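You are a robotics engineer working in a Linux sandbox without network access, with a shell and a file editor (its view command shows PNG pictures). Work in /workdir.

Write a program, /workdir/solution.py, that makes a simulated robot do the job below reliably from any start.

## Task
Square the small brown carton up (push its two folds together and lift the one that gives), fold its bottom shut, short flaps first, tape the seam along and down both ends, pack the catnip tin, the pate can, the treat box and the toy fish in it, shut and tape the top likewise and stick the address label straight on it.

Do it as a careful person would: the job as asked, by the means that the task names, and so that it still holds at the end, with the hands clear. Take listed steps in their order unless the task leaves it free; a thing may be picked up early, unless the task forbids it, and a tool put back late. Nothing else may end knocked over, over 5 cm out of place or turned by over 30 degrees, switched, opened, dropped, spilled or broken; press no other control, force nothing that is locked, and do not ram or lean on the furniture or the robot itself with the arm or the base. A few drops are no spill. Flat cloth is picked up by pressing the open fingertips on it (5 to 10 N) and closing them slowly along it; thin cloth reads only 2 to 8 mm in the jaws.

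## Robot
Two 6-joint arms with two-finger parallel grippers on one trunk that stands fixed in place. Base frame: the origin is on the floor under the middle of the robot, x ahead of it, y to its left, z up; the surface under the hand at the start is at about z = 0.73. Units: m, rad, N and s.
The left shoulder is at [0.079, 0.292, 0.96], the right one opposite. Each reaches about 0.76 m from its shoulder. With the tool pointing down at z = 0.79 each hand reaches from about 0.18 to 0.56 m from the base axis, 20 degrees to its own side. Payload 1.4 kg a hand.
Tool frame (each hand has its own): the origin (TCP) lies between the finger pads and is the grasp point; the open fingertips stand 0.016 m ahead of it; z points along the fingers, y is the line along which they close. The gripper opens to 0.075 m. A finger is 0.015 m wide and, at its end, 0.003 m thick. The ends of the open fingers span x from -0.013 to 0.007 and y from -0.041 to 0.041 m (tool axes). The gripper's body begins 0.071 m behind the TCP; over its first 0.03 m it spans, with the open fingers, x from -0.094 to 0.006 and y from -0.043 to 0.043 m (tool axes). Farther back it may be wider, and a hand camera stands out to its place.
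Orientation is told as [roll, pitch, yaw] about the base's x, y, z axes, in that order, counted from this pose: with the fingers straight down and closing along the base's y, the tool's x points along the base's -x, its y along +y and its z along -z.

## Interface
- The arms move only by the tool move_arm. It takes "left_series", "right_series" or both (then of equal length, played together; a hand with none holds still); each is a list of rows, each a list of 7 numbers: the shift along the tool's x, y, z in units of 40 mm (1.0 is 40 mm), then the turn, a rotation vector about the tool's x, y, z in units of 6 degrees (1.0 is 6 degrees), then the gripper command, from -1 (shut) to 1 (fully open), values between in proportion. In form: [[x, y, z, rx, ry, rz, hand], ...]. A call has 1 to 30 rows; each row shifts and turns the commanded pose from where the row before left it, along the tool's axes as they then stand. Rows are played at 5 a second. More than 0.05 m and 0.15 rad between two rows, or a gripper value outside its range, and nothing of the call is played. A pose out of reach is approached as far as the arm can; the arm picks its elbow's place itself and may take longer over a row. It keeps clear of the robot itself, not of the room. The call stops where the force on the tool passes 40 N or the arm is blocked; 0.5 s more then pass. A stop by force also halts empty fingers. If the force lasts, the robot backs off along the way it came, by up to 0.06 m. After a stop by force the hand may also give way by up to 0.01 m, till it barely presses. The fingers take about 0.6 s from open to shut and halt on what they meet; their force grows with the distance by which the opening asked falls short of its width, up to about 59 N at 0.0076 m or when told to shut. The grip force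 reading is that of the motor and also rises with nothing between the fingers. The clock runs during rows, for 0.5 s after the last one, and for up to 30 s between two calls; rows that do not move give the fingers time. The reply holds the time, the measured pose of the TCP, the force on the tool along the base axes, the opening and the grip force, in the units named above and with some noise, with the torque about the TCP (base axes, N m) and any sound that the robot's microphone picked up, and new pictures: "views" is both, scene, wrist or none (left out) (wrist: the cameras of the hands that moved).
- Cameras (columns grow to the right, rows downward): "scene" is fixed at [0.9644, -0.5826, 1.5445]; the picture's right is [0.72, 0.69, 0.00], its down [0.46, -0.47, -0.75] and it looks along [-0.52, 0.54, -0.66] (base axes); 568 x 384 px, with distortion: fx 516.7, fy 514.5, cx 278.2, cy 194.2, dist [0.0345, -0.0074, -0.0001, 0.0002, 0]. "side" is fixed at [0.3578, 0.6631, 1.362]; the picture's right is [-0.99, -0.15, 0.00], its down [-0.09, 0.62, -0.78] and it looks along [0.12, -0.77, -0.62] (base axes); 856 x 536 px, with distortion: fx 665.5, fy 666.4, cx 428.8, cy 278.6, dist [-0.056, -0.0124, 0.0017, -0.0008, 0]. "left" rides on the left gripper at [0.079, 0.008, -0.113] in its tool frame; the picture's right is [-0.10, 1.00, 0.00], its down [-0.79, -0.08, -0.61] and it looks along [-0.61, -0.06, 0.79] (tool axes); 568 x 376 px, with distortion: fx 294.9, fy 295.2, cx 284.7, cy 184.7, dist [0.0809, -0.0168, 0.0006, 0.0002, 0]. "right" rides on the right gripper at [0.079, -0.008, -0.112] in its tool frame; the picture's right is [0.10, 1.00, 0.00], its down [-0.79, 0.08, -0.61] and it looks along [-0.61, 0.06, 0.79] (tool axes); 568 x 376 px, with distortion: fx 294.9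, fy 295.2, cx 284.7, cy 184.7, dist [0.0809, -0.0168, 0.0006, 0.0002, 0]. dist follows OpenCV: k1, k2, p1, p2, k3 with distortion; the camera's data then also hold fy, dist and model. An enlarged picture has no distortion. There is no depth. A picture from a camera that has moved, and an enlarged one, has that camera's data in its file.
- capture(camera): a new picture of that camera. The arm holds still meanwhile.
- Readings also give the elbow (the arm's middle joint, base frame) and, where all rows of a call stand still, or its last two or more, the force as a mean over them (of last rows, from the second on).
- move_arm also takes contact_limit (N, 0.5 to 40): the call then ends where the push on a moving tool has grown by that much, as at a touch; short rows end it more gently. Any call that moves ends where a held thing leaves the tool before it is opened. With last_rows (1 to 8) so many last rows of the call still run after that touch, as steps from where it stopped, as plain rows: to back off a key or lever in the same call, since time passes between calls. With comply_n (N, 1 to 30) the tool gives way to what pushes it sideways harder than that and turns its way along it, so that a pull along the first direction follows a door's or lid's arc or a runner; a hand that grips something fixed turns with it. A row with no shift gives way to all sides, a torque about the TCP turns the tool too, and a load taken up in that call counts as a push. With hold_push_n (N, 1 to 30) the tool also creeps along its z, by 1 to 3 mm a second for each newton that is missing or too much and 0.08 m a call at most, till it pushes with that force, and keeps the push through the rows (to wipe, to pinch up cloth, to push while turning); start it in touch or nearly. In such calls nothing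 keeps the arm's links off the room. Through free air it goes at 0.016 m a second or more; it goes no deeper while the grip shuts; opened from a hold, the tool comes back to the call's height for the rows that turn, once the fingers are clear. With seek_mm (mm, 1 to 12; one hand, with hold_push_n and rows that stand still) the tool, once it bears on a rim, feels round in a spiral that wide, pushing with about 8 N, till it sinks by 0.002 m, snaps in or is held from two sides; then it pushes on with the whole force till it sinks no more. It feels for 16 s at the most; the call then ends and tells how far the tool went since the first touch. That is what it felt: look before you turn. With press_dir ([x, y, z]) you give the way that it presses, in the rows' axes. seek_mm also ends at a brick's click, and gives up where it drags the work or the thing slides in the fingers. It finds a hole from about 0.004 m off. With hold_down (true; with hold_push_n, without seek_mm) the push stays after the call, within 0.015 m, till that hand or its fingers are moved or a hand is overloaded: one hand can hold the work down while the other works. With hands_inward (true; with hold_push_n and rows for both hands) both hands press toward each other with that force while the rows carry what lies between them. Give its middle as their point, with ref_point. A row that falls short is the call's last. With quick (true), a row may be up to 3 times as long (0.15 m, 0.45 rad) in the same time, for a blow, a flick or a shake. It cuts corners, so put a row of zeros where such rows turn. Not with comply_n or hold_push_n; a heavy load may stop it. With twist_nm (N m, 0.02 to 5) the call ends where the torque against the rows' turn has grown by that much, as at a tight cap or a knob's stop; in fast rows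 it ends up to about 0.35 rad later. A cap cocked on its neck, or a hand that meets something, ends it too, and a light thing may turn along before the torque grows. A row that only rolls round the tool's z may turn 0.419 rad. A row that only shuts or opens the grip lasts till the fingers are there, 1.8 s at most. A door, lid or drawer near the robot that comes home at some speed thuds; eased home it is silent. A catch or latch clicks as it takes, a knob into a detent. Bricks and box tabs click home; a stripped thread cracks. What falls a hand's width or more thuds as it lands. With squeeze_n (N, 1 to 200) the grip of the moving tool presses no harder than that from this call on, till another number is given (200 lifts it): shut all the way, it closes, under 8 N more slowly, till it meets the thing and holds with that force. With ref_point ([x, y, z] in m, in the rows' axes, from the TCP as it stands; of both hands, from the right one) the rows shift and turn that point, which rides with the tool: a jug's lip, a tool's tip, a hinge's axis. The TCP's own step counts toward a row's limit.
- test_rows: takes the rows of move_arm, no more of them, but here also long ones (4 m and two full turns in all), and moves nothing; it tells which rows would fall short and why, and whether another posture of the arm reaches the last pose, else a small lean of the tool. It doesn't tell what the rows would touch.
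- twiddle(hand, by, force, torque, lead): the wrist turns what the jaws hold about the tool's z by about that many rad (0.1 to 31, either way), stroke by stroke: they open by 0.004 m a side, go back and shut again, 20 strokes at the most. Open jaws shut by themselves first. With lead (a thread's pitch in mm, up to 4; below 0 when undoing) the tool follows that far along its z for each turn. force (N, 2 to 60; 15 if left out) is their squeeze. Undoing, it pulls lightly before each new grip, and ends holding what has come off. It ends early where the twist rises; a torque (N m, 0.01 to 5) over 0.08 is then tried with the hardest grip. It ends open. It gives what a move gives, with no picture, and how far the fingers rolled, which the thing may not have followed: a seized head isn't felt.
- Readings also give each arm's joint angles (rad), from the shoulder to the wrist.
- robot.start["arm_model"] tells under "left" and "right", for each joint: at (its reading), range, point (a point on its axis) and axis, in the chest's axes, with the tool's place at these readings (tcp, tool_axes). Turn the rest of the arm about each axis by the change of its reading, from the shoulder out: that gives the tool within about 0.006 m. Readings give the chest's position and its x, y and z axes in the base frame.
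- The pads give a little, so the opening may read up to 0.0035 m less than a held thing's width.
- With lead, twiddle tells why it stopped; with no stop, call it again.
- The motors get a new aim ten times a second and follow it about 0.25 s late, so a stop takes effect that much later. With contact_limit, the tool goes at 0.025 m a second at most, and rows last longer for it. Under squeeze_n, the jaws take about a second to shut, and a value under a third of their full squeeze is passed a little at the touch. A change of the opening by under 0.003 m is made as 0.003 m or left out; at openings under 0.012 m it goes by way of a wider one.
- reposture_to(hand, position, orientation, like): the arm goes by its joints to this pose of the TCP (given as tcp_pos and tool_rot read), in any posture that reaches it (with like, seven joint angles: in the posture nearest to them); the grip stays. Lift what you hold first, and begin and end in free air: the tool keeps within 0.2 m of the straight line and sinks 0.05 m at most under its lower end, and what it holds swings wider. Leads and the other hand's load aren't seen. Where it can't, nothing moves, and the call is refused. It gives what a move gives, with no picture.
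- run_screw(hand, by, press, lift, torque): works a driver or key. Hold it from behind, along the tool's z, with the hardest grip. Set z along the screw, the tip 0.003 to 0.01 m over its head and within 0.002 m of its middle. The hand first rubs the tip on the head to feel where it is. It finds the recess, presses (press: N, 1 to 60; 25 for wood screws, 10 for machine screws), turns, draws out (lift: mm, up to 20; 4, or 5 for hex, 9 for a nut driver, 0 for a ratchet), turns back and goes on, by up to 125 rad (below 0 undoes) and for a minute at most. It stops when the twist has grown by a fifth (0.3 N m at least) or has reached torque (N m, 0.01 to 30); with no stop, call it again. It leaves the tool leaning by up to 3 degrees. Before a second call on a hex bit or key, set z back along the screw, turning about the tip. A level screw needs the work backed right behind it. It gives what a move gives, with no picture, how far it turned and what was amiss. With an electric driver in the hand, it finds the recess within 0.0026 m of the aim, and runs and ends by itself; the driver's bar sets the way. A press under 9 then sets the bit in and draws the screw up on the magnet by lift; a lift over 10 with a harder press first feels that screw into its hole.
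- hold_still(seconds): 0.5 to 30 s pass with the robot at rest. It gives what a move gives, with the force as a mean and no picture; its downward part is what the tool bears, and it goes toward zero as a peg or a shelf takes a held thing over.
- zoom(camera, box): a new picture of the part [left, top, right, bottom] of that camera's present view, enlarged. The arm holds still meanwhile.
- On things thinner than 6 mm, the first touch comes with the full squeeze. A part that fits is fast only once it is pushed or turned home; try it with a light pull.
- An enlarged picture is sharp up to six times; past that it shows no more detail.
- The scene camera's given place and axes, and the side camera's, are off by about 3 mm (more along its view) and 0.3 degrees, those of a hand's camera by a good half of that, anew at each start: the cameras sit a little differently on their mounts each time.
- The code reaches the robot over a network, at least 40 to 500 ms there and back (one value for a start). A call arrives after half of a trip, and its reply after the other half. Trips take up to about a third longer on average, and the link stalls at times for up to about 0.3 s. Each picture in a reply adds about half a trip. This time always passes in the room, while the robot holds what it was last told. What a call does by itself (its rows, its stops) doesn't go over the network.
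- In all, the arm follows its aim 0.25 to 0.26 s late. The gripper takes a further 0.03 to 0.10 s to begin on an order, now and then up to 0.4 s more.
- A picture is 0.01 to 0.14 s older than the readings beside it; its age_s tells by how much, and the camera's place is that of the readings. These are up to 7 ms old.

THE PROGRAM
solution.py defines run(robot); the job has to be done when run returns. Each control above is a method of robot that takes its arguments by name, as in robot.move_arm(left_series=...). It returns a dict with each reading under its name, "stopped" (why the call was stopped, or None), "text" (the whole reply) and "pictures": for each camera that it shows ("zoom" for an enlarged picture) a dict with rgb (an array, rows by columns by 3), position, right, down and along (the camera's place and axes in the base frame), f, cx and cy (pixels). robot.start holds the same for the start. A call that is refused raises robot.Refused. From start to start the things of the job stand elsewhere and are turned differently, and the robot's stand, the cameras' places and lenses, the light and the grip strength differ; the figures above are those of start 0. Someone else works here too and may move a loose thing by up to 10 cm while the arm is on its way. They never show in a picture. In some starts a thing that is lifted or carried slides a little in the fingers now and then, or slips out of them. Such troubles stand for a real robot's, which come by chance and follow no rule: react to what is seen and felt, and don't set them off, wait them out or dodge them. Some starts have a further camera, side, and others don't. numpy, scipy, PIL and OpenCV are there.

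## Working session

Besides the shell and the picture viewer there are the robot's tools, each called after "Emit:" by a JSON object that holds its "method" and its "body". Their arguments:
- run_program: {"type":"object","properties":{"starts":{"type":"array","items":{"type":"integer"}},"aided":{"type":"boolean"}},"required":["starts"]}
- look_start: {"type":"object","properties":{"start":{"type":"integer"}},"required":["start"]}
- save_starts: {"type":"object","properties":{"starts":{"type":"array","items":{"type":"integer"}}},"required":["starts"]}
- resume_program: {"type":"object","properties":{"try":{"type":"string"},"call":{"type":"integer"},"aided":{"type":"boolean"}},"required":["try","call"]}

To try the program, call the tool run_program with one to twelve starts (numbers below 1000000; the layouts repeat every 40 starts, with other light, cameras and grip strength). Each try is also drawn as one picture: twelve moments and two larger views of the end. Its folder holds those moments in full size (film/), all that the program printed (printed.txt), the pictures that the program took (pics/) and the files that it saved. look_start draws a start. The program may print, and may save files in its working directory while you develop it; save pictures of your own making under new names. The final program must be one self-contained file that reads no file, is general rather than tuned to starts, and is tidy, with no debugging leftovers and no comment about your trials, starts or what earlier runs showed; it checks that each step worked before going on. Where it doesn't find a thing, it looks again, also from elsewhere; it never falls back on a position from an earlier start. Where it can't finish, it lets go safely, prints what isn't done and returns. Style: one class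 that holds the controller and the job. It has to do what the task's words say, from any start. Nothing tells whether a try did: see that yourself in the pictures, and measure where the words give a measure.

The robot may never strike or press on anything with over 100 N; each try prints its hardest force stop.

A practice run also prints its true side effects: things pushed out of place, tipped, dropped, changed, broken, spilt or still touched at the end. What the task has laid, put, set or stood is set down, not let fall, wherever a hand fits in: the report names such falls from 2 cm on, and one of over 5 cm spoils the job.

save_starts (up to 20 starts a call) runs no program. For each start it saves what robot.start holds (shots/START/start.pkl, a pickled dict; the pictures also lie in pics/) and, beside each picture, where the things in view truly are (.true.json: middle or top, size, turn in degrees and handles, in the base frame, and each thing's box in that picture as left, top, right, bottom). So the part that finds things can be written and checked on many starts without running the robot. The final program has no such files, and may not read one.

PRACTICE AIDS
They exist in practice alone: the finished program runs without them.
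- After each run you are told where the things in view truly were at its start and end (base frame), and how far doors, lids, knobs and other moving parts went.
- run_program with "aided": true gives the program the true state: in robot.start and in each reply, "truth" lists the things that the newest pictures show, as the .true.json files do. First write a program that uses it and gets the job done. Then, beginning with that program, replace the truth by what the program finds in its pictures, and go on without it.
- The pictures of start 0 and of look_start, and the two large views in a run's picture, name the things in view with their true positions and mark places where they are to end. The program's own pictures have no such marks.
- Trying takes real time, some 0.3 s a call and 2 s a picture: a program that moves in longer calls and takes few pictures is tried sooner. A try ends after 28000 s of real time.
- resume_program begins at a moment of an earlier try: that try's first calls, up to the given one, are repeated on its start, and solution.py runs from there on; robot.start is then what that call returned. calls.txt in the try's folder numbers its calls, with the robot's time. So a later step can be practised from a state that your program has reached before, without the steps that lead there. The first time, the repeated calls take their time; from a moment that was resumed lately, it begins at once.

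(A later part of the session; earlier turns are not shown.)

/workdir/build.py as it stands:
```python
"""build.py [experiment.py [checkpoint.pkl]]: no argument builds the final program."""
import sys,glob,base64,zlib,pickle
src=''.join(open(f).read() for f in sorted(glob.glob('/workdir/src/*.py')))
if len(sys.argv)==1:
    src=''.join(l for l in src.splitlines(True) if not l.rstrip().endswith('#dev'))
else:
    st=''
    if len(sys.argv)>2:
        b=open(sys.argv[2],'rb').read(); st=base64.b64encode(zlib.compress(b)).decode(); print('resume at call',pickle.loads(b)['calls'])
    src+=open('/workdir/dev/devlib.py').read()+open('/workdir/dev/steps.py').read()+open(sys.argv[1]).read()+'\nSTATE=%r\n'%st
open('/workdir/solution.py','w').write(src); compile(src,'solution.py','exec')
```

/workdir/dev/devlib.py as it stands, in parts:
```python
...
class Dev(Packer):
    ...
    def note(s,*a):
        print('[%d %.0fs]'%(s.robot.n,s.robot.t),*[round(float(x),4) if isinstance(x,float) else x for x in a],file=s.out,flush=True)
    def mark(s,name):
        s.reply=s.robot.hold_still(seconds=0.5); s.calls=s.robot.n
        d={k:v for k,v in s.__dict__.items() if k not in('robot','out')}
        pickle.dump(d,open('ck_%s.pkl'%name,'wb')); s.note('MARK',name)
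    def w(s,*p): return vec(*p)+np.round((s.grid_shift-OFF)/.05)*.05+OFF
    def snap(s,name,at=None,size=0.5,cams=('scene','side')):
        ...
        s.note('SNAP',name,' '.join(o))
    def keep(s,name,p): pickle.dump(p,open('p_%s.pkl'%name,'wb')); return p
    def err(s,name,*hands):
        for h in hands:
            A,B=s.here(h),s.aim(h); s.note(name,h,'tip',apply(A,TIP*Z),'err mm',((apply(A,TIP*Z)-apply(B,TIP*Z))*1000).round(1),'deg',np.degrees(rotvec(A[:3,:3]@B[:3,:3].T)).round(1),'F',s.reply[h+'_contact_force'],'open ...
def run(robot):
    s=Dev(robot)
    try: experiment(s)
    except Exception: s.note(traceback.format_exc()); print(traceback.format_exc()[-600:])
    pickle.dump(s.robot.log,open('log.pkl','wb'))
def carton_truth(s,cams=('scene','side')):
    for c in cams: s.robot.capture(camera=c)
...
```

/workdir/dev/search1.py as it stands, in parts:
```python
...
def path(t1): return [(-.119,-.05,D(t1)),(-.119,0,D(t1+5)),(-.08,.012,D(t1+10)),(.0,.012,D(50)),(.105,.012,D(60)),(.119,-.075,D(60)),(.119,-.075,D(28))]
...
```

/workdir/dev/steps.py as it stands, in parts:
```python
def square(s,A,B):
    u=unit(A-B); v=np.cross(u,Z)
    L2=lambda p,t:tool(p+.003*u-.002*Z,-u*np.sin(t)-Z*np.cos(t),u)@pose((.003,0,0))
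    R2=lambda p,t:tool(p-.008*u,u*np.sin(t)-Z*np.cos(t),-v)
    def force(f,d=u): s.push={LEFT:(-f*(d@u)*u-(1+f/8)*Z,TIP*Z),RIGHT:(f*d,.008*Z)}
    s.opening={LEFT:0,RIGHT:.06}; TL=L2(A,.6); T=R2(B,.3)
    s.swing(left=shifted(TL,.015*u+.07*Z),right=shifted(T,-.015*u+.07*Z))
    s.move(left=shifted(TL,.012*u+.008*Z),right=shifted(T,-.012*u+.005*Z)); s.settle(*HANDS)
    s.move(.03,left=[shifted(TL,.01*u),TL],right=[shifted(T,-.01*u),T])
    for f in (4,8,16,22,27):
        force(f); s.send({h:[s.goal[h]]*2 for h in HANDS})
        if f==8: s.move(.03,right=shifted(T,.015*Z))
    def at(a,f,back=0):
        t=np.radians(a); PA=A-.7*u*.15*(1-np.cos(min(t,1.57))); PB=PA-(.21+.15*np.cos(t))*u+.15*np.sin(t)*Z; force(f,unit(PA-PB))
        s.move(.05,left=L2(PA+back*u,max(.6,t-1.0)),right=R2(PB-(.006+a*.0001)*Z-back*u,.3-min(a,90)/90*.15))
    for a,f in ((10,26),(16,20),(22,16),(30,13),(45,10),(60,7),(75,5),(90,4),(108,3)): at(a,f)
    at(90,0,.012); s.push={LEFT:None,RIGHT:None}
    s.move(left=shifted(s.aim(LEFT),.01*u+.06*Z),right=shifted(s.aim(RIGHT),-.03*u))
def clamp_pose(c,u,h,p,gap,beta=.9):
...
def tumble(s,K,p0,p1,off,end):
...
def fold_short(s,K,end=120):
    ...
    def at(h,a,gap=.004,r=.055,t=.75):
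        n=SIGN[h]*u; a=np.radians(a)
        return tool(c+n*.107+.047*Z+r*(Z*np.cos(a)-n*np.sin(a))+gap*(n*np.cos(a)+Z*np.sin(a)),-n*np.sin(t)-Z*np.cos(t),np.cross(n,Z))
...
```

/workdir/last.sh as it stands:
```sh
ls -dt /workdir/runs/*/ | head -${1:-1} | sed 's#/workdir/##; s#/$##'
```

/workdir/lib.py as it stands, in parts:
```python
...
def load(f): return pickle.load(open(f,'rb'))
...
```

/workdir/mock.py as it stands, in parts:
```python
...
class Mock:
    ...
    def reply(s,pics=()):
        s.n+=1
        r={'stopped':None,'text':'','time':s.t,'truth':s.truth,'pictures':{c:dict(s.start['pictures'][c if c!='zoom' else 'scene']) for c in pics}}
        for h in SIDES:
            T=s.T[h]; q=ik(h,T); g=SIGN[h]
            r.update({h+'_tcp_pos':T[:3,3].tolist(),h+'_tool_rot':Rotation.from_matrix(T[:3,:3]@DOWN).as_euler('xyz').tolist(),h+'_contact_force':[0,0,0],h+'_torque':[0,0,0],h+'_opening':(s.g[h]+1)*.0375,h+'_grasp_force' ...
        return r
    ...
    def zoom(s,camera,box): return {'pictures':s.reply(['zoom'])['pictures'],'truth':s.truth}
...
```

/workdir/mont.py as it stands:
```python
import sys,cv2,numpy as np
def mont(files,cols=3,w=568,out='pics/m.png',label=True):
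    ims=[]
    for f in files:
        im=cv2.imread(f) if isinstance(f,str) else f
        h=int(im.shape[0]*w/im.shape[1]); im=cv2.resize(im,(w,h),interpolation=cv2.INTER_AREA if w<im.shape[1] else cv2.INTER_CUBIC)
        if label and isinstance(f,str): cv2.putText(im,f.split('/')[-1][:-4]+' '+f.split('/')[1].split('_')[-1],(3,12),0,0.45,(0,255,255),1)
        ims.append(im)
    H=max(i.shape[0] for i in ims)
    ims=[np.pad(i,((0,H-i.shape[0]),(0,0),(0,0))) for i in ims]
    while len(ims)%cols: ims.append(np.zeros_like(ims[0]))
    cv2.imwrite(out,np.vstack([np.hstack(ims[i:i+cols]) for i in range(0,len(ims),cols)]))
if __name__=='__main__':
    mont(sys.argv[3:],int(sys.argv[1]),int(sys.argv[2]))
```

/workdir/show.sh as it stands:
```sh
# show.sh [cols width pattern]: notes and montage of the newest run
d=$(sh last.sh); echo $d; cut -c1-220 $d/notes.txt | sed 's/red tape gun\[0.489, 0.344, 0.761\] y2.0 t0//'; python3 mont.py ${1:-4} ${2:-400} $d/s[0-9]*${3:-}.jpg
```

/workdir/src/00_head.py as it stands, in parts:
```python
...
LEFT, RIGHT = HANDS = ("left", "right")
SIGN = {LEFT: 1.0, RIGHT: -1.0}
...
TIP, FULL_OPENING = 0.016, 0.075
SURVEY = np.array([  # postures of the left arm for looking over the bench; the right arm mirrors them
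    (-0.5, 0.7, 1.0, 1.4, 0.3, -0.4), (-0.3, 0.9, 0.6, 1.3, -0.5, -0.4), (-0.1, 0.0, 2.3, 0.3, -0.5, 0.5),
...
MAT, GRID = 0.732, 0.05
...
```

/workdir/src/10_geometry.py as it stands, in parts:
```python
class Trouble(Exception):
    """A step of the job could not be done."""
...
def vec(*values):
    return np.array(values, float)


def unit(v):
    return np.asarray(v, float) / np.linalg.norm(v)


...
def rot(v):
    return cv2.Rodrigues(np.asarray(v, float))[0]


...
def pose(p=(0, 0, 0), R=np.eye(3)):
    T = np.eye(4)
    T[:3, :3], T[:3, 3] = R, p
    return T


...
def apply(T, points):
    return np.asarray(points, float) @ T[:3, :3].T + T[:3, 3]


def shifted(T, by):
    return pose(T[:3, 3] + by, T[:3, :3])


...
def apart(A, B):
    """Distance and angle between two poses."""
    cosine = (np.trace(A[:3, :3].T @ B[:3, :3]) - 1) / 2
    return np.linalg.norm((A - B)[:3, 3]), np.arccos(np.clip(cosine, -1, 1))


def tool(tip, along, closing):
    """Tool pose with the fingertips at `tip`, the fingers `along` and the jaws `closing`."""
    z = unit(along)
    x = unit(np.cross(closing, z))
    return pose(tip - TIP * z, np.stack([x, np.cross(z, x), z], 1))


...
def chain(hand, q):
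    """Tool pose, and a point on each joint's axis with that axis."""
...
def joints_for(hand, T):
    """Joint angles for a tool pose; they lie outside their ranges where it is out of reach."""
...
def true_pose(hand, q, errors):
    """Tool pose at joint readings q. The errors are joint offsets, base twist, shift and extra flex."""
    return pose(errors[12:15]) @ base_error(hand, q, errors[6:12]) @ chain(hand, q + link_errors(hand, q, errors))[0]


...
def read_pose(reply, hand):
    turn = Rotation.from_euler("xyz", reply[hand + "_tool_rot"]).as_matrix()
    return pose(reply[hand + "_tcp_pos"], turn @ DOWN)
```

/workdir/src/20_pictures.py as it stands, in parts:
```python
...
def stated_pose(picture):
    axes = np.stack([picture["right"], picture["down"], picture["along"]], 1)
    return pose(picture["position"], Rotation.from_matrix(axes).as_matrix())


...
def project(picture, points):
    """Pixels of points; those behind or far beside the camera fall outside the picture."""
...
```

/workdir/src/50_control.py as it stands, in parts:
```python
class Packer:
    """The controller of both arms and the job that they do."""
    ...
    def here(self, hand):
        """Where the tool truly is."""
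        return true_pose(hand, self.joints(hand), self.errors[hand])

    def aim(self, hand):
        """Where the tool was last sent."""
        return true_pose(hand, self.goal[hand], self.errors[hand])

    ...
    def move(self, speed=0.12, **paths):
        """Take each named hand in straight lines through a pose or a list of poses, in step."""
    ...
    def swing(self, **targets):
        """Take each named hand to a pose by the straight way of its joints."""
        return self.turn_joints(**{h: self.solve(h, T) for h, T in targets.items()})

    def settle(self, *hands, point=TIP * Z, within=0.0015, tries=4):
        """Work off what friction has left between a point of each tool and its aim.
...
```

View /workdir/pics/m.png

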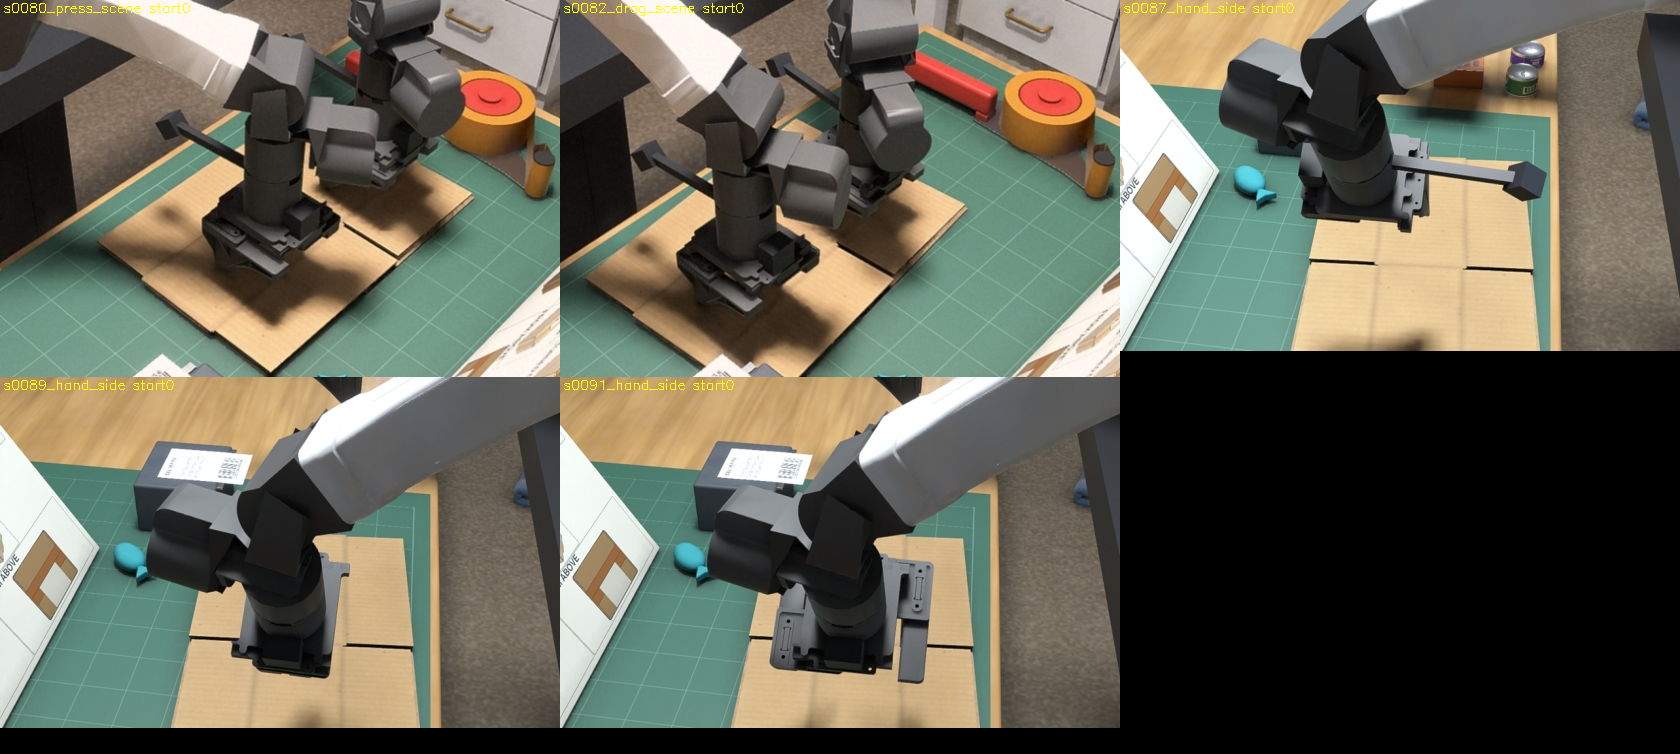

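```bash
cd /workdir && cat > src/15_bodies.py <<'EOF'


# ---------------------------------------------------------------- clearance

def hand_balls(hand, opening):
    """Balls (x, y, z, radius) that cover a gripper and its camera, in the tool's frame, fingertips first."""
    finger = FINGER_BALLS + vec(0, opening / 2, 0, 0)
    return np.vstack([np.stack([finger, finger * vec(1, -1, 1, 1)], 1).reshape(-1, 4),
                      BODY_BALLS * vec(1, SIGN[hand], 1, 1)])


def arm_balls(hand, T, opening):
    """Balls that cover a whole arm with its tool at T."""
    _, points, axes = chain(hand, joints_for(hand, T))
    own = hand_balls(hand, opening)
    links = np.vstack([points[4] + np.outer((0.045, 0.072), axes[4]), np.linspace(points[3], points[2], 6),
                       np.linspace(points[2], points[1], 6)[1:]])
    return np.vstack([np.c_[apply(T, own[:, :3]), own[:, 3]], np.c_[links, [0.034] * 2 + [0.042] * 11]])


def gap_to_boxes(balls, boxes):
    """Least gap between balls and boxes, each box a pose and half its size."""
    gap = 1.0
    for T, half in boxes:
        beyond = abs((balls[:, :3] - T[:3, 3]) @ T[:3, :3]) - half
        gap = min(gap, np.min(np.linalg.norm(np.maximum(beyond, 0), axis=1) + np.minimum(beyond.max(1), 0) - balls[:, 3]))
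    return gap


def gap_between(a, b):
    return np.min(np.linalg.norm(a[:, None, :3] - b[:, :3], axis=2) - a[:, 3:] - b[:, 3])
EOF
python3 - <<'EOF'
p='/workdir/src/00_head.py'; t=open(p).read()
t=t.replace("SURVEY = np","""FINGER_BALLS = 0.001 * np.array([
    (-1, 1, 12, 4), (-3, 1, 1, 7), (-2, 4, -18, 8), (-13, 4, -20, 8), (-5, 9, -42, 11), (-26, 8, -47, 11),
    (-7, 15, -65, 14), (-45, 14, -66, 13), (-80, 10, -68, 11)])
BODY_BALLS = 0.001 * np.array([
    (-10, 28, -84, 17), (-10, -28, -84, 17), (-78, 28, -84, 17), (-78, -28, -84, 17), (-80, 0, -97, 17),
    (-44, 0, -105, 33), (-44, 0, -138, 32), (-44, 0, -170, 33), (25, 5, -118, 9), (58, 7, -123, 9), (92, 9, -130, 18)])
SURVEY = np""")
open(p,'w').write(t)
EOF
cat lib.py; cat > dev/ov.py <<'EOF'
import sys,pickle,glob,json; sys.path.insert(0,'/workdir')
from lib import *
ck=pickle.load(open('/workdir/runs/009_start0/ck_cal.pkl','rb')); out=[]
for run,pic,call in ((18,-6,88),(18,-5,99),(19,1,81),(19,-1,90)):
    f=sorted(glob.glob('/workdir/runs/%03d_start0/pics/*zoom.png'%run))[pic-(run==18)]; p=load(f); p['pose']=stated_pose(p); im=cv2.resize(p['rgb'][:,:,::-1],None,fx=1.5,fy=1.5)
    e=[e for e in pickle.load(open('/workdir/runs/%03d_start0/log.pkl'%run,'rb')) if e['n']<=call][-1]
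    for h in HANDS:
        T=true_pose(h,joints_for(h,read_pose(e['r'],h)),ck['errors'][h]); B=arm_balls(h,T,e['r'][h+'_opening'])+[.006,.0045,0,0]
        for b in B:
            u=project(p,b[:3])*1.5; cv2.circle(im,(int(u[0]),int(u[1])),int(1.5*p['f']*b[3]/np.linalg.norm(b[:3]-p['position'])),(0,255,255),1)
    cv2.imwrite('/tmp/ov%d.png'%len(out),im); out.append(1)
EOF
python3 dev/ov.py && python3 mont.py 2 760 /tmp/ov?.png
```

```text
import glob,pickle
exec(''.join(open(f).read() for f in sorted(glob.glob('/workdir/src/*.py'))))
from mont import mont
np.set_printoptions(precision=3,suppress=True,linewidth=220)
def load(f): return pickle.load(open(f,'rb'))
def plane_view(p,origin,u,v,size,res,tick=0.01):
    """picture of the plane origin+a*u+b*v (a right, b up), with tick marks"""
    a=np.arange(size[0],size[1],res); b=np.arange(size[3],size[2],-res)
    P=vec(*origin)+a[None,:,None]*vec(*u)+b[:,None,None]*vec(*v); uv=project(p,P).astype(np.float32)
    im=cv2.remap(p['rgb'][:,:,::-1].copy(),uv[...,0],uv[...,1],cv2.INTER_CUBIC)
    if tick:
        for i in np.arange(np.ceil(size[0]/tick),size[1]/tick):
            for j in np.arange(np.ceil(size[2]/tick),size[3]/tick):
                c=(int(round((i*tick-size[0])/res)),int(round((size[3]-j*tick)/res))); cv2.circle(im,c,1 if (i%5 or j%5) else 3,(255,0,0),-1)
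                if i%5==0 and j%5==0: cv2.putText(im,'%d,%d'%(round(i*tick*1000),round(j*tick*1000)),(c[0]+3,c[1]-3),0,.4,(255,255,255),1)
    return imTraceback (most recent call last):
  File "/workdir/dev/ov.py", line 5, in <module>
    f=sorted(glob.glob('/workdir/runs/%03d_start0/pics/*zoom.png'%run))[pic-(run==18)]; p=load(f); p['pose']=stated_pose(p); im=cv2.resize(p['rgb'][:,:,::-1],None,fx=1.5,fy=1.5)
                                                                                          ~~~~^^^
  File "/workdir/lib.py", line 5, in load
    def load(f): return pickle.load(open(f,'rb'))
                        ~~~~~~~~~~~^^^^^^^^^^^^^^
_pickle.UnpicklingError: A load persistent id instruction was encountered, but no persistent_load function was specified.
```

View /workdir/pics/m.png

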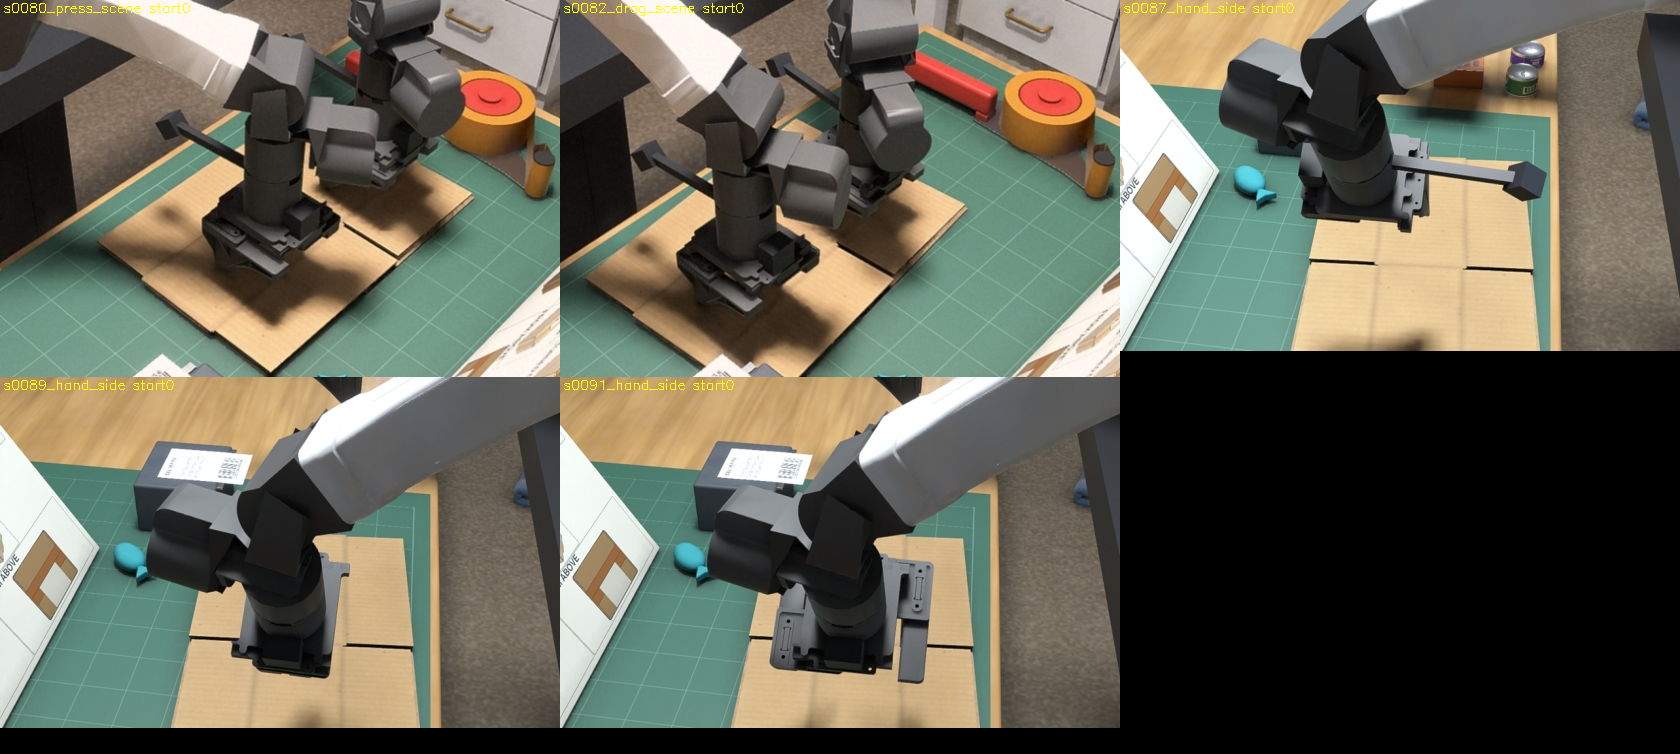

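```bash
cd /workdir && rm -f pics/m.png && cat >> lib.py <<'EOF'
def loadpng(f):
    import json
    p=json.load(open(f[:-4]+'.json')); p['rgb']=cv2.imread(f)[:,:,::-1].copy(); p['pose']=stated_pose(p); return p
EOF
cat runs/019_start0/pics/113_zoom.json | head -c 500; sed -i 's/p=load(f)/p=loadpng(f)/' dev/ov.py && python3 dev/ov.py && python3 mont.py 2 700 /tmp/ov?.png
```

```text
{"position": [0.3578, 0.6631, 1.362], "right": [-0.989, -0.1477, 0.0], "down": [-0.092, 0.616, -0.7823], "along": [0.1156, -0.7738, -0.6229], "f": 1221.5, "cx": 420.6, "cy": 300.7, "age_s": 0.047}
```

View /workdir/pics/m.png

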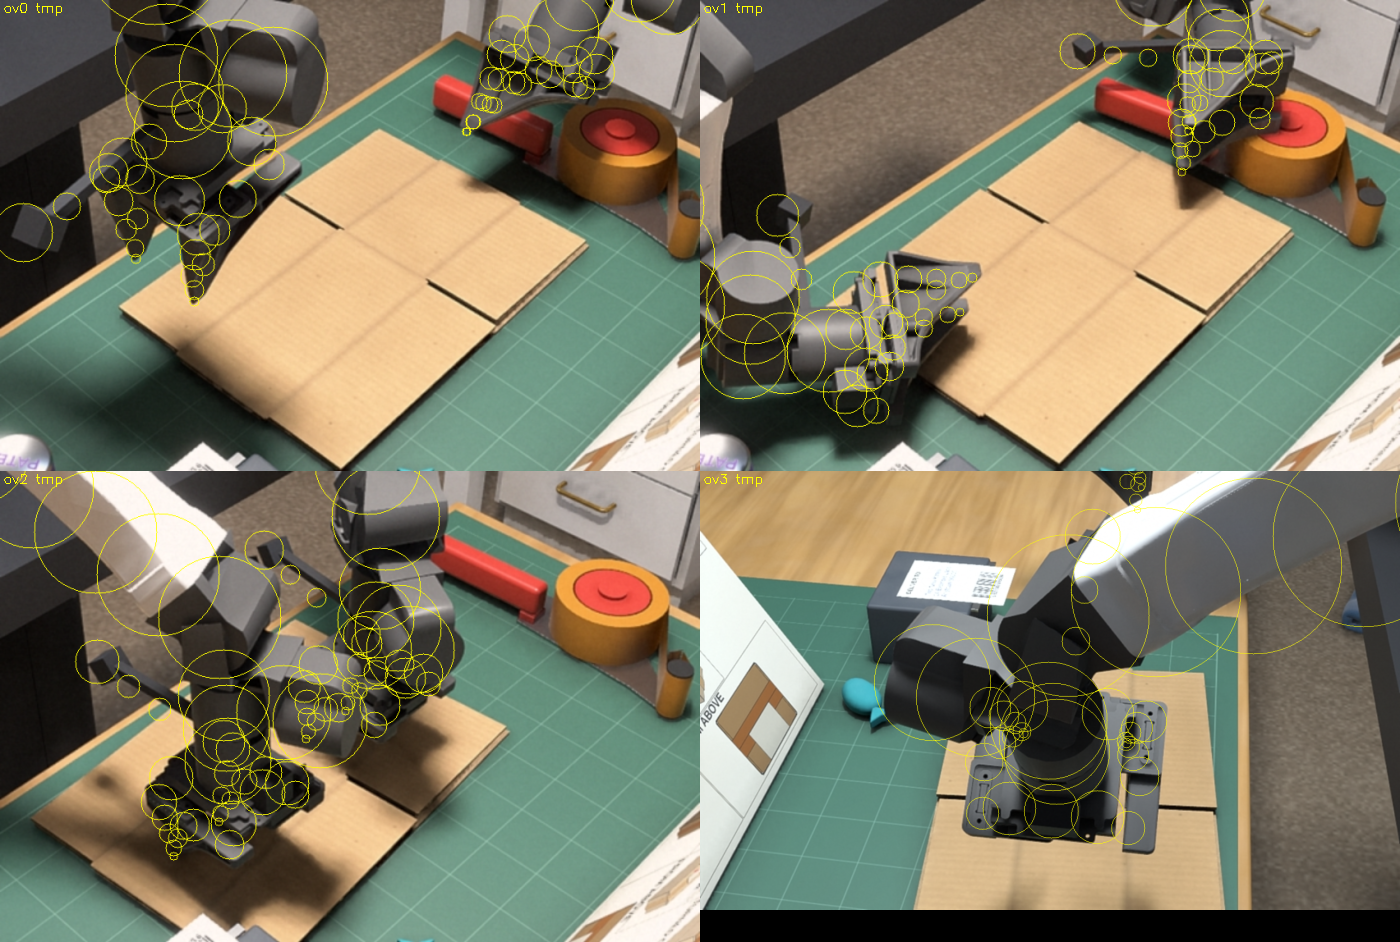

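```bash
cd /workdir && sed -i 's/(-7, 15, -65, 14), (-45, 14, -66, 13), (-80, 10, -68, 11)/(-7, 19, -66, 14), (-45, 19, -67, 13), (-82, 18, -69, 11)/' src/00_head.py && python3 - <<'EOF'
from lib import *
ck=load('runs/009_start0/ck_cal.pkl')
for e in load('runs/018_start0/log.pkl'):
    if 60<=e['n']<=69:
        h=LEFT; q=joints_for(h,read_pose(e['r'],h)); T=true_pose(h,q,ck['errors'][h])
        print(e['n'],e['moved'],apply(T,TIP*Z).round(4),apply(true_pose(h,e['goal'][h],ck['errors'][h]),TIP*Z),e['r'][h+'_contact_force'],(joints_for(h,e['cmd'][h])-q).round(3),e['r']['left_opening'])
EOF
```

```text
60 ['right'] [0.392 0.247 0.906] [0.394 0.246 0.904] [-3.6, 0.8, -1.3] [ 0.003  0.02  -0.014  0.002 -0.009 -0.01 ] 0.0
61 ['left', 'right'] [0.449 0.261 0.8  ] [0.451 0.258 0.8  ] [-3.6, -1.6, 1.0] [ 0.004  0.024 -0.02  -0.011 -0.022  0.012] 0.0
62 ['left', 'right'] [0.448 0.256 0.75 ] [0.451 0.255 0.738] [-1.8, 0.7, 5.3] [-0.01   0.043  0.012 -0.051 -0.006 -0.013] 0.0
63 ['left', 'right'] [0.451 0.252 0.748] [0.451 0.255 0.738] [-5.0, 1.7, 10.4] [-0.015  0.062  0.015 -0.075  0.018 -0.012] 0.0
64 ['left', 'right'] [0.451 0.25  0.747] [0.451 0.255 0.738] [-4.9, 2.3, 14.1] [-0.016  0.082  0.012 -0.087  0.036  0.012] 0.0
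65 ['left', 'right'] [0.451 0.251 0.746] [0.451 0.255 0.738] [-7.0, 2.5, 17.2] [-0.019  0.094  0.014 -0.101  0.071  0.006] 0.0
66 ['left', 'right'] [0.451 0.251 0.745] [0.451 0.255 0.738] [-9.0, 2.4, 20.5] [-0.023  0.105  0.016 -0.112  0.104  0.007] 0.0
67 ['left', 'right'] [0.47  0.238 0.74 ] [0.451 0.243 0.73 ] [1.8, 0.2, 5.5] [-0.005  0.013  0.012 -0.025  0.047 -0.021] 0.0
68 ['left', 'right'] [0.47  0.233 0.739] [0.451 0.243 0.73 ] [-0.8, 1.2, 2.1] [-0.015  0.02   0.014 -0.01  -0.006 -0.014] 0.0
69 ['left', 'right'] [0.463 0.213 0.742] [0.451 0.243 0.73 ] [-0.2, 0.2, 1.7] [-0.006  0.023  0.003  0.    -0.021 -0.014] 0.0
```

```bash
cd /workdir && python3 - <<'EOF'
p='/workdir/src/00_head.py'; t=open(p).read()
t=t.replace("(-10, 28, -84, 17), (-10, -28, -84, 17), (-78, 28, -84, 17), (-78, -28, -84, 17), (-80, 0, -97, 17),","(-3, 43, -79, 13), (-3, -43, -79, 13), (-85, 43, -79, 13), (-85, -43, -79, 13), (-8, 0, -83, 15),\n    (-80, 0, -92, 19), (-44, 35, -81, 13), (-44, -35, -81, 13),")
open(p,'w').write(t)
p='/workdir/dev/steps.py'; t=open(p).read()
t=t.replace("""    for f in (4,8,16,22,27):
        force(f); s.send({h:[s.goal[h]]*2 for h in HANDS})
""","""    for f in (4,8,16,22,26,29):
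        force(f); s.send({h:[s.goal[h]]*2 for h in HANDS})
        if max(apart(s.here(h),s.aim(h))[0] for h in HANDS)>.025: raise Trouble('lost at %d'%f)
""").replace("((10,26),(16,20)","((10,28),(16,20)").replace("(108,3)): at(a,f)","(108,3)):\n        at(a,f)\n        if a==16 and s.carton_truth(('scene',))[1]<.1 and not MOCK: raise Trouble('not opening')")
open(p,'w').write(t)
p='/workdir/dev/devlib.py'; t=open(p).read()
t=t.replace("OFF=vec","import os; MOCK=os.getcwd()=='/tmp/mock'\nOFF=vec",1)
t=t.replace("    def keep(s,","""    def true_boxes(s):
        B={'table':(pose((.7,-.3,MAT-.02)),vec(.44,.735,.02)),'feeder':(pose(s.w(.615,-.24,.769)),vec(.065,.06,.037)),'label':(pose(s.w(.59,-.24,.807)),vec(.057,.038,.002)),'sign':(pose(s.w(.78,.07,.85),rot(.5*Y)),vec(.003,.21,.14))}
        if getattr(s,'gun_home',True): B.update(roll=(pose(s.w(.525,.355,.761)),vec(.055,.055,.029)),handle=(pose(s.w(.4,.323,.761)),vec(.065,.011,.015)),roller=(pose(s.w(.63,.3,.761)),vec(.02,.02,.029)))
        return B
    def send(s,tracks,**o):
        if MOCK:
            W={}
            for i in range(len(next(iter(tracks.values())))):
                A={h:arm_balls(h,true_pose(h,tracks[h][i] if h in tracks else s.goal[h],s.errors[h]),s.opening[h]) for h in HANDS}
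                W['arms']=min(W.get('arms',1),gap_between(*A.values()))
                for h in tracks:
                    for k,b in s.true_boxes().items(): W[h+' '+k]=min(W.get(h+' '+k,1),gap_to_boxes(A[h][8*(k=='table'):],[b]))
            W={k:round(v*1000) for k,v in W.items() if v<.012}
            if W: print('  near: call',s.robot.n+1,W)
        ok=Packer.send(s,tracks,**o)
        if not ok and getattr(s,'strict',True): raise Trouble('stopped')
        return ok
    def keep(s,""")
t=t.replace("except Exception: s.note(traceback.format_exc()); print(traceback.format_exc()[-600:])","""except Exception:
        s.note(traceback.format_exc()[-500:]); s.err('end',*HANDS); s.snap('end',(.45,.05,.85),.8)
        if MOCK: print(traceback.format_exc()[-900:])""")
open(p,'w').write(t)
EOF
cat >> dev/steps.py <<'EOF'
def drag(s,c,u,to,turn):
    s.opening={h:.05 for h in HANDS}; G={h:tool(c+SIGN[h]*.1*u+.011*Z,-Z,u) for h in HANDS}
    s.move(**{h:shifted(G[h],.03*Z) for h in HANDS}); s.move(.03,**G)
    s.push={h:(-4*Z+2*unit(to-c),TIP*Z) for h in HANDS}
    M=pose(to,rot(turn*Z))@pose(-c); s.move(.05,**{h:M@G[h] for h in HANDS})
    s.push={h:None for h in HANDS}; s.move(**{h:shifted(s.aim(h),.06*Z) for h in HANDS})
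EOF
cat > dev/e10.py <<'EOF'
def experiment(s):
    s.watch=('',); D=np.radians
    drag(s,s.w(.46,.065,MAT),Y,s.w(.44,0,MAT),0)
    K,th=s.carton_truth()
    if MOCK: K=pose(s.w(.44,0,.74),K[:3,:3])
    c=vec(*K[:2,3],MAT); u=unit(K[:3,0]*[1,1,0])
    square(s,c+.18*u,c-.18*u)
    s.move(**{h:shifted(s.aim(h),SIGN[h]*.04*Y+.03*Z) for h in HANDS})
    K,th=s.carton_truth(); s.note(K[:3,3],np.degrees(th)); s.snap('sq',(.46,.05,.8),.6,('scene',)); s.mark('squared')
    if MOCK: K=pose(s.w(.44,-.03,.81),K[:3,:3])
    tumble(s,K,D(115),D(205),vec(0,0,.02),s.w(.42,.03,MAT+.1267))
    K,th=s.carton_truth(); s.note(K[:3],np.degrees(th)); s.mark('up')
    if MOCK: K=pose(s.w(.42,.03,.859),K[:3,:3])
    elif K[2,2]>-.9: raise Trouble('not up')
    fold_short(s,K); s.mark('short')
EOF
python3 build.py dev/e10.py runs/019_start0/ck_clear.pkl && python3 mock.py
```

```text
resume at call 71
  near: call 79 {'left roll': 3}
  near: call 80 {'left roll': 3}
  near: call 81 {'left roll': 3}
  near: call 82 {'left roll': 3}
  near: call 83 {'left roll': 3}
  near: call 84 {'left roll': 4}
Traceback (most recent call last):
  File "/workdir/solution.py", line 619, in run
    try: experiment(s)
         ~~~~~~~~~~^^^
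  File "/workdir/solution.py", line 691, in experiment
    square(s,c+.18*u,c-.18*u)
    ~~~~~~^^^^^^^^^^^^^^^^^^^
  File "/workdir/solution.py", line 647, in square
    if max(apart(s.here(h),s.aim(h))[0] for h in HANDS)>.025: raise Trouble('lost at %d'%f)
                                                              ^^^^^^^^^^^^^^^^^^^^^^^^^^^^^
<run_path>.Trouble: lost at 8

mock ok 19 calls 23 s
```

```bash
cd /workdir && sed -i "s/    def true_boxes(s):/    def here(s,h): return s.aim(h) if MOCK else Packer.here(s,h)\n    def true_boxes(s):/" dev/devlib.py && sed -i 's/s.w(.44,0,MAT),0)/s.w(.43,-.02,MAT),0)/; s/s.w(.44,0,.74)/s.w(.43,-.02,.74)/; s/s.w(.44,-.03,.81)/s.w(.43,-.05,.81)/' dev/e10.py && python3 build.py dev/e10.py runs/019_start0/ck_clear.pkl && python3 mock.py; sed -i 's/^d=\$(sh last.sh);/rm -f pics\/m.png; d=$(sh last.sh);/' show.sh
```

```text
resume at call 71
  near: call 97 {'left table': 12}
mock ok 58 calls 82 s
```

Emit:
{"method": "resume_program", "body": {"try": "019_start0", "call": 71, "aided": true}}

```text
start 0: the program ran to its end; ended at 158 s after 24 calls; force stops 0; side effects: kitten carton is still touched; picture: runs/020_start0/film.png
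truly, at the start (base frame, m): small brown carton middle [0.46, 0.14, 0.734], turned -90.0 degrees; catnip tin middle [0.368, -0.196, 0.75], turned 91.0 degrees; small brown carton inside top [0.415, 0.14, 0.81], turned -90.0 degrees; pate can middle [0.418, -0.288, 0.747], turned -147.0 degrees; treat box middle [0.448, -0.195, 0.748], turned -87.0 degrees; toy fish middle [0.657, -0.101, 0.743], turned -46.0 degrees; address label middle [0.59, -0.24, 0.807], turned -90.0 degrees; small brown carton left bottom flap middle [0.375, 0.17, 0.74], turned to 0.0 degrees (shut 90.0, open 0.0); small brown carton front bottom flap middle [0.371, 0.14, 0.734], turned to 0.0 degrees (shut 90.0, open 0.0); small brown carton left wall middle [0.46, 0.17, 0.74], turned to 2.0 degrees (shut 90.0, open 0.0); small brown carton back bottom flap middle [0.371, -0.01, 0.743], turned to 0.0 degrees (shut 90.0, open 0.0); small brown carton left top flap middle [0.545, 0.17, 0.74], turned to 0.0 degrees (shut 90.0, open 0.0); small brown carton front top flap middle [0.549, 0.14, 0.734], turned to 0.0 degrees (shut 90.0, open 0.0); small brown carton back wall middle [0.46, -0.01, 0.743], turned to 178.0 degrees (shut 90.0, open 0.0); small brown carton right bottom flap middle [0.375, -0.04, 0.736], turned to -0.0 degrees (shut 90.0, open 0.0); red tape gun middle [0.489, 0.344, 0.761], turned 2.0 degrees
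truly, at the end (base frame, m): small brown carton middle [0.427, 0.066, 0.734], turned -86.0 degrees; catnip tin middle [0.327, -0.403, 0.748], turned 91.0 degrees; small brown carton inside top [0.382, 0.063, 0.81], turned -86.0 degrees; pate can middle [0.32, -0.488, 0.745], turned -148.0 degrees; treat box middle [0.423, -0.421, 0.746], turned -87.0 degrees; toy fish middle [0.657, -0.101, 0.743], turned -46.0 degrees; address label middle [0.59, -0.24, 0.807], turned -90.0 degrees; small brown carton left wall middle [0.425, 0.096, 0.74], turned to 2.0 degrees (shut 90.0, open 0.0); small brown carton right wall middle [0.439, -0.114, 0.736], turned to 2.0 degrees (shut 90.0, open 0.0); small brown carton back wall middle [0.437, -0.084, 0.743], turned to 178.0 degrees (shut 90.0, open 0.0); small brown carton right bottom flap middle [0.354, -0.119, 0.736], turned to -0.0 degrees (shut 90.0, open 0.0); small brown carton left bottom flap middle [0.34, 0.09, 0.74], turned to 0.0 degrees (shut 90.0, open 0.0); small brown carton left top flap middle [0.51, 0.102, 0.74], turned to 0.0 degrees (shut 90.0, open 0.0); small brown carton right top flap middle [0.524, -0.108, 0.736], turned to -0.0 degrees (shut 90.0, open 0.0); small brown carton back bottom flap middle [0.348, -0.09, 0.743], turned to 0.0 degrees (shut 90.0, open 0.0); small brown carton front bottom flap middle [0.338, 0.06, 0.734], turned to 0.0 degrees (shut 90.0, open 0.0)
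truly, parts that move: small brown carton left bottom flap turns from 90 (shut) to 0 (open) degrees: 0 at the start, 0 to 0 on the way, 0 at the end; small brown carton front bottom flap turns from 90 (shut) to 0 (open) degrees: 0 at the start, 0 to 0 on the way, 0 at the end; small brown carton left wall turns from 90 (shut) to 0 (open) degrees: 2 at the start, 2 to 9 on the way, 2 at the end; small brown carton back bottom flap turns from 90 (shut) to 0 (open) degrees: 0 at the start, 0 to 0 on the way, 0 at the end; small brown carton left top flap turns from 90 (shut) to 0 (open) degrees: 0 at the start, 0 to 0 on the way, 0 at the end; small brown carton front top flap turns from 90 (shut) to 0 (open) degrees: 0 at the start, 0 to 0.2 on the way, 0.1 at the end; small brown carton back wall turns from 90 (shut) to 0 (open) degrees: 178 at the start, 171 to 178 on the way, 178 at the end; small brown carton right bottom flap turns from 90 (shut) to 0 (open) degrees: -0 at the start, -0 to -0 on the way, -0 at the end
A move was stopped: stopped in row 2 (right hand): the arm was blocked; the commanded pose is now the measured one
```

```bash
cd /workdir && sh show.sh 4 400
```

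```text
runs/020_start0
[91 157s] TEXT stopped in row 2 (right hand): the arm was blocked; the commanded pose is now the measured one
[91 157s] xperiment(s)
         ~~~~~~~~~~^^^
  File "solution.py", line 692, in experiment
    square(s,c+.18*u,c-.18*u)
    ~~~~~~^^^^^^^^^^^^^^^^^^^
  File "solution.py", line 647, in square
    force(f); s.send({h:[s.goal[h]]*2 for h in HANDS})
              ~~~~~~^^^^^^^^^^^^^^^^^^^^^^^^^^^^^^^^^^
  File "solution.py", line 612, in send
    if not ok and getattr(s,'strict',True): raise Trouble('stopped')
                                            ^^^^^^^^^^^^^^^^^^^^^^^^
<run_path>.Trouble: stopped

[91 157s] end left tip [0.411 0.173 0.728] err mm [0. 0. 0.] deg [0. 0. 0.] F [1.7, 1.8, 0.1] open 0.0
[91 157s] end right tip [ 0.432 -0.207  0.752] err mm [0. 0. 0.] deg [0. 0. 0.] F [-0.3, 0.1, 0.5] open 0.06
[95 157s] SNAP end [0.427, 0.066, 0.734] y-86.0 t0 bb=0 bt=0 bw=178 fb=0 ft=0 lb=0 lt=0 lw=2 rb=-0 rw=2
```

View /workdir/pics/m.png

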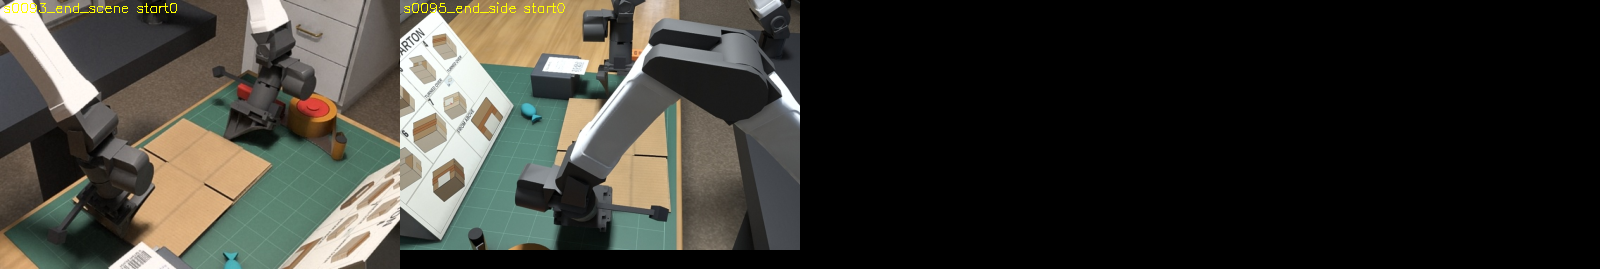

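```bash
cd /workdir && cat >> dev/steps.py <<'EOF'
def edge_pose(p,n,t,o):
    T=tool(p,n*np.sin(t)-Z*np.cos(t),n*np.sign(n[1]))@pose((.002,0,0)); return shifted(T,-(.003+o/2)*(n*np.cos(t)+Z*np.sin(t)))
EOF
cat > dev/e11.py <<'EOF'
def experiment(s):
    s.watch=('',); drag(s,s.w(.46,.065,MAT),Y,s.w(.43,-.02,MAT),0); s.mark('dragged'); first=True
    for t,o in ((.7,.008),(.7,.005),(.7,.011),(.7,.002),(.55,.011),(.85,.006),(.7,.014)):
        K,_=s.carton_truth(('scene',))
        if MOCK: K=pose(s.w(.43,-.02,.74),K[:3,:3])
        c=vec(*K[:2,3],MAT); u=unit(K[:3,0]*[1,1,0]); s.push={h:None for h in HANDS}; s.opening={LEFT:0,RIGHT:o}
        G={LEFT:edge_pose(c+.18*u+.0034*Z,-u,.6,0),RIGHT:edge_pose(c-.18*u+(o+.006)*np.sin(t)*Z,u,t,o)}
        def off(a,z): return {h:shifted(G[h],SIGN[h]*u*a+z*Z) for h in HANDS}
        def force(f,down): s.push={LEFT:(-f*u-(1.5+f/8)*Z,TIP*Z),RIGHT:(f*u-down*Z,TIP*Z)}
        if first: s.swing(**off(.015,.07)); first=False
        s.move(**off(.014,.008)); s.settle(*HANDS); force(0,2); s.move(.03,**off(.012,-.001)); s.move(.02,**off(0,-.001)); O=[]; e=(s.here(RIGHT)-G[RIGHT])[2,3]; op=s.reply['right_opening']
        for f in (4,7,9,11,13,15,18,21,24):
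            force(f,1.5*(f<7)); s.send({h:[s.goal[h]]*2 for h in HANDS})
            if f==7: s.move(.03,right=shifted(G[RIGHT],.015*Z))
            lost=max(apart(s.here(h),s.aim(h))[0] for h in HANDS)>.022
            if f>7 or lost: O.append((f,round(np.degrees(s.carton_truth(('scene',))[1]))))
            if lost or O and O[-1][1]>4: break
        s.note(t,o,op,'z err',e,'lost' if lost else '',O[-2:],s.reply['right_contact_force'],s.reply['right_opening'])
        for f in (f*.5,0): force(f,0); s.send({h:[s.goal[h]]*2 for h in HANDS})
        s.push={h:None for h in HANDS}; s.move(**off(.025,.012))
EOF
python3 build.py dev/e11.py runs/019_start0/ck_clear.pkl && python3 mock.py
```

```text
resume at call 71
  near: call 80 {'right label': 9}
  near: call 81 {'right label': 8}
  near: call 82 {'right label': 8}
  near: call 83 {'right label': 8}
  near: call 84 {'right label': 10}
  near: call 104 {'right label': 9}
  near: call 105 {'right label': 7}
  near: call 106 {'right label': 7}
  near: call 107 {'right label': 7}
  near: call 108 {'right label': 9}
  near: call 128 {'right label': 10}
  near: call 129 {'right label': 8}
  near: call 130 {'right label': 8}
  near: call 131 {'right label': 8}
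  near: call 132 {'right label': 10}
  near: call 152 {'right label': 8}
  near: call 153 {'right label': 7}
  near: call 154 {'right label': 7}
  near: call 155 {'right label': 7}
  near: call 156 {'right label': 9}
  near: call 201 {'right label': 7}
  near: call 202 {'right label': 7}
  near: call 203 {'right label': 7}
  near: call 204 {'right label': 7}
  near: call 205 {'right label': 11}
  near: call 207 {'right label': 11}
  near: call 209 {'right label': 11}
  near: call 211 {'right label': 11}
  near: call 213 {'right label': 11}
  near: call 215 {'right label': 11}
  near: call 217 {'right label': 11}
  near: call 219 {'right label': 11}
  near: call 220 {'right label': 11}
  near: call 224 {'right label': 11}
  near: call 225 {'right label': 8}
  near: call 226 {'right label': 8}
  near: call 227 {'right label': 8}
  near: call 228 {'right label': 11}
mock ok 174 calls 142 s
```

Emit:
{"method": "resume_program", "body": {"try": "019_start0", "call": 71, "aided": true}}

```text
start 0: the program ran to its end; ended at 264 s after 165 calls; force stops 0; side effects: none; picture: runs/021_start0/film.png
truly, at the start (base frame, m): small brown carton middle [0.46, 0.14, 0.734], turned -90.0 degrees; catnip tin middle [0.368, -0.196, 0.75], turned 91.0 degrees; small brown carton inside top [0.415, 0.14, 0.81], turned -90.0 degrees; pate can middle [0.418, -0.288, 0.747], turned -147.0 degrees; treat box middle [0.448, -0.195, 0.748], turned -87.0 degrees; toy fish middle [0.657, -0.101, 0.743], turned -46.0 degrees; address label middle [0.59, -0.24, 0.807], turned -90.0 degrees; small brown carton left bottom flap middle [0.375, 0.17, 0.74], turned to 0.0 degrees (shut 90.0, open 0.0); small brown carton front bottom flap middle [0.371, 0.14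, 0.734], turned to 0.0 degrees (shut 90.0, open 0.0); small brown carton left wall middle [0.46, 0.17, 0.74], turned to 2.0 degrees (shut 90.0, open 0.0); small brown carton back bottom flap middle [0.371, -0.01, 0.743], turned to 0.0 degrees (shut 90.0, open 0.0); small brown carton left top flap middle [0.545, 0.17, 0.74], turned to 0.0 degrees (shut 90.0, open 0.0); small brown carton front top flap middle [0.549, 0.14, 0.734], turned to 0.0 degrees (shut 90.0, open 0.0); small brown carton back wall middle [0.46, -0.01, 0.743], turned to 178.0 degrees (shut 90.0, open 0.0); small brown carton right bottom flap middle [0.375, -0.04, 0.736], turned to -0.0 degrees (shut 90.0, open 0.0); red tape gun middle [0.489, 0.344, 0.761], turned 2.0 degrees
truly, at the end (base frame, m): small brown carton middle [0.408, 0.027, 0.734], turned -88.0 degrees; catnip tin middle [0.327, -0.403, 0.748], turned 91.0 degrees; small brown carton inside top [0.363, 0.026, 0.81], turned -88.0 degrees; pate can middle [0.32, -0.488, 0.745], turned -148.0 degrees; treat box middle [0.423, -0.421, 0.746], turned -87.0 degrees; toy fish middle [0.657, -0.101, 0.743], turned -46.0 degrees; address label middle [0.59, -0.24, 0.807], turned -90.0 degrees; small brown carton right wall middle [0.413, -0.153, 0.736], turned to 2.0 degrees (shut 90.0, open 0.0); small brown carton left wall middle [0.407, 0.057, 0.74], turned to 2.0 degrees (shut 90.0, open 0.0); small brown carton right bottom flap middle [0.328, -0.155, 0.736], turned to -0.1 degrees (shut 90.0, open 0.0); small brown carton back wall middle [0.412, -0.123, 0.743], turned to 178.0 degrees (shut 90.0, open 0.0); small brown carton right top flap middle [0.498, -0.15, 0.736], turned to 0.1 degrees (shut 90.0, open 0.0); small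 brown carton left top flap middle [0.492, 0.06, 0.74], turned to 0.1 degrees (shut 90.0, open 0.0); small brown carton left bottom flap middle [0.322, 0.055, 0.74], turned to 0.1 degrees (shut 90.0, open 0.0); small brown carton back bottom flap middle [0.324, -0.125, 0.743], turned to 0.3 degrees (shut 90.0, open 0.0); small brown carton back top flap middle [0.501, -0.12, 0.743], turned to 0.2 degrees (shut 90.0, open 0.0)
truly, parts that move: small brown carton left bottom flap turns from 90 (shut) to 0 (open) degrees: 0 at the start, 0 to 0.1 on the way, 0.1 at the end; small brown carton front bottom flap turns from 90 (shut) to 0 (open) degrees: 0 at the start, 0 to 0.3 on the way, 0.2 at the end; small brown carton left wall turns from 90 (shut) to 0 (open) degrees: 2 at the start, 2 to 9.1 on the way, 2 at the end; small brown carton back bottom flap turns from 90 (shut) to 0 (open) degrees: 0 at the start, 0 to 0.3 on the way, 0.3 at the end; small brown carton left top flap turns from 90 (shut) to 0 (open) degrees: 0 at the start, 0 to 0.1 on the way, 0.1 at the end; small brown carton front top flap turns from 90 (shut) to 0 (open) degrees: 0 at the start, 0 to 0.3 on the way, 0.3 at the end; small brown carton back wall turns from 90 (shut) to 0 (open) degrees: 178 at the start, 170.9 to 178 on the way, 178 at the end; small brown carton right bottom flap turns from 90 (shut) to 0 (open) degrees: -0 at the start, -0.1 to -0 on the way, -0.1 at the end
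```

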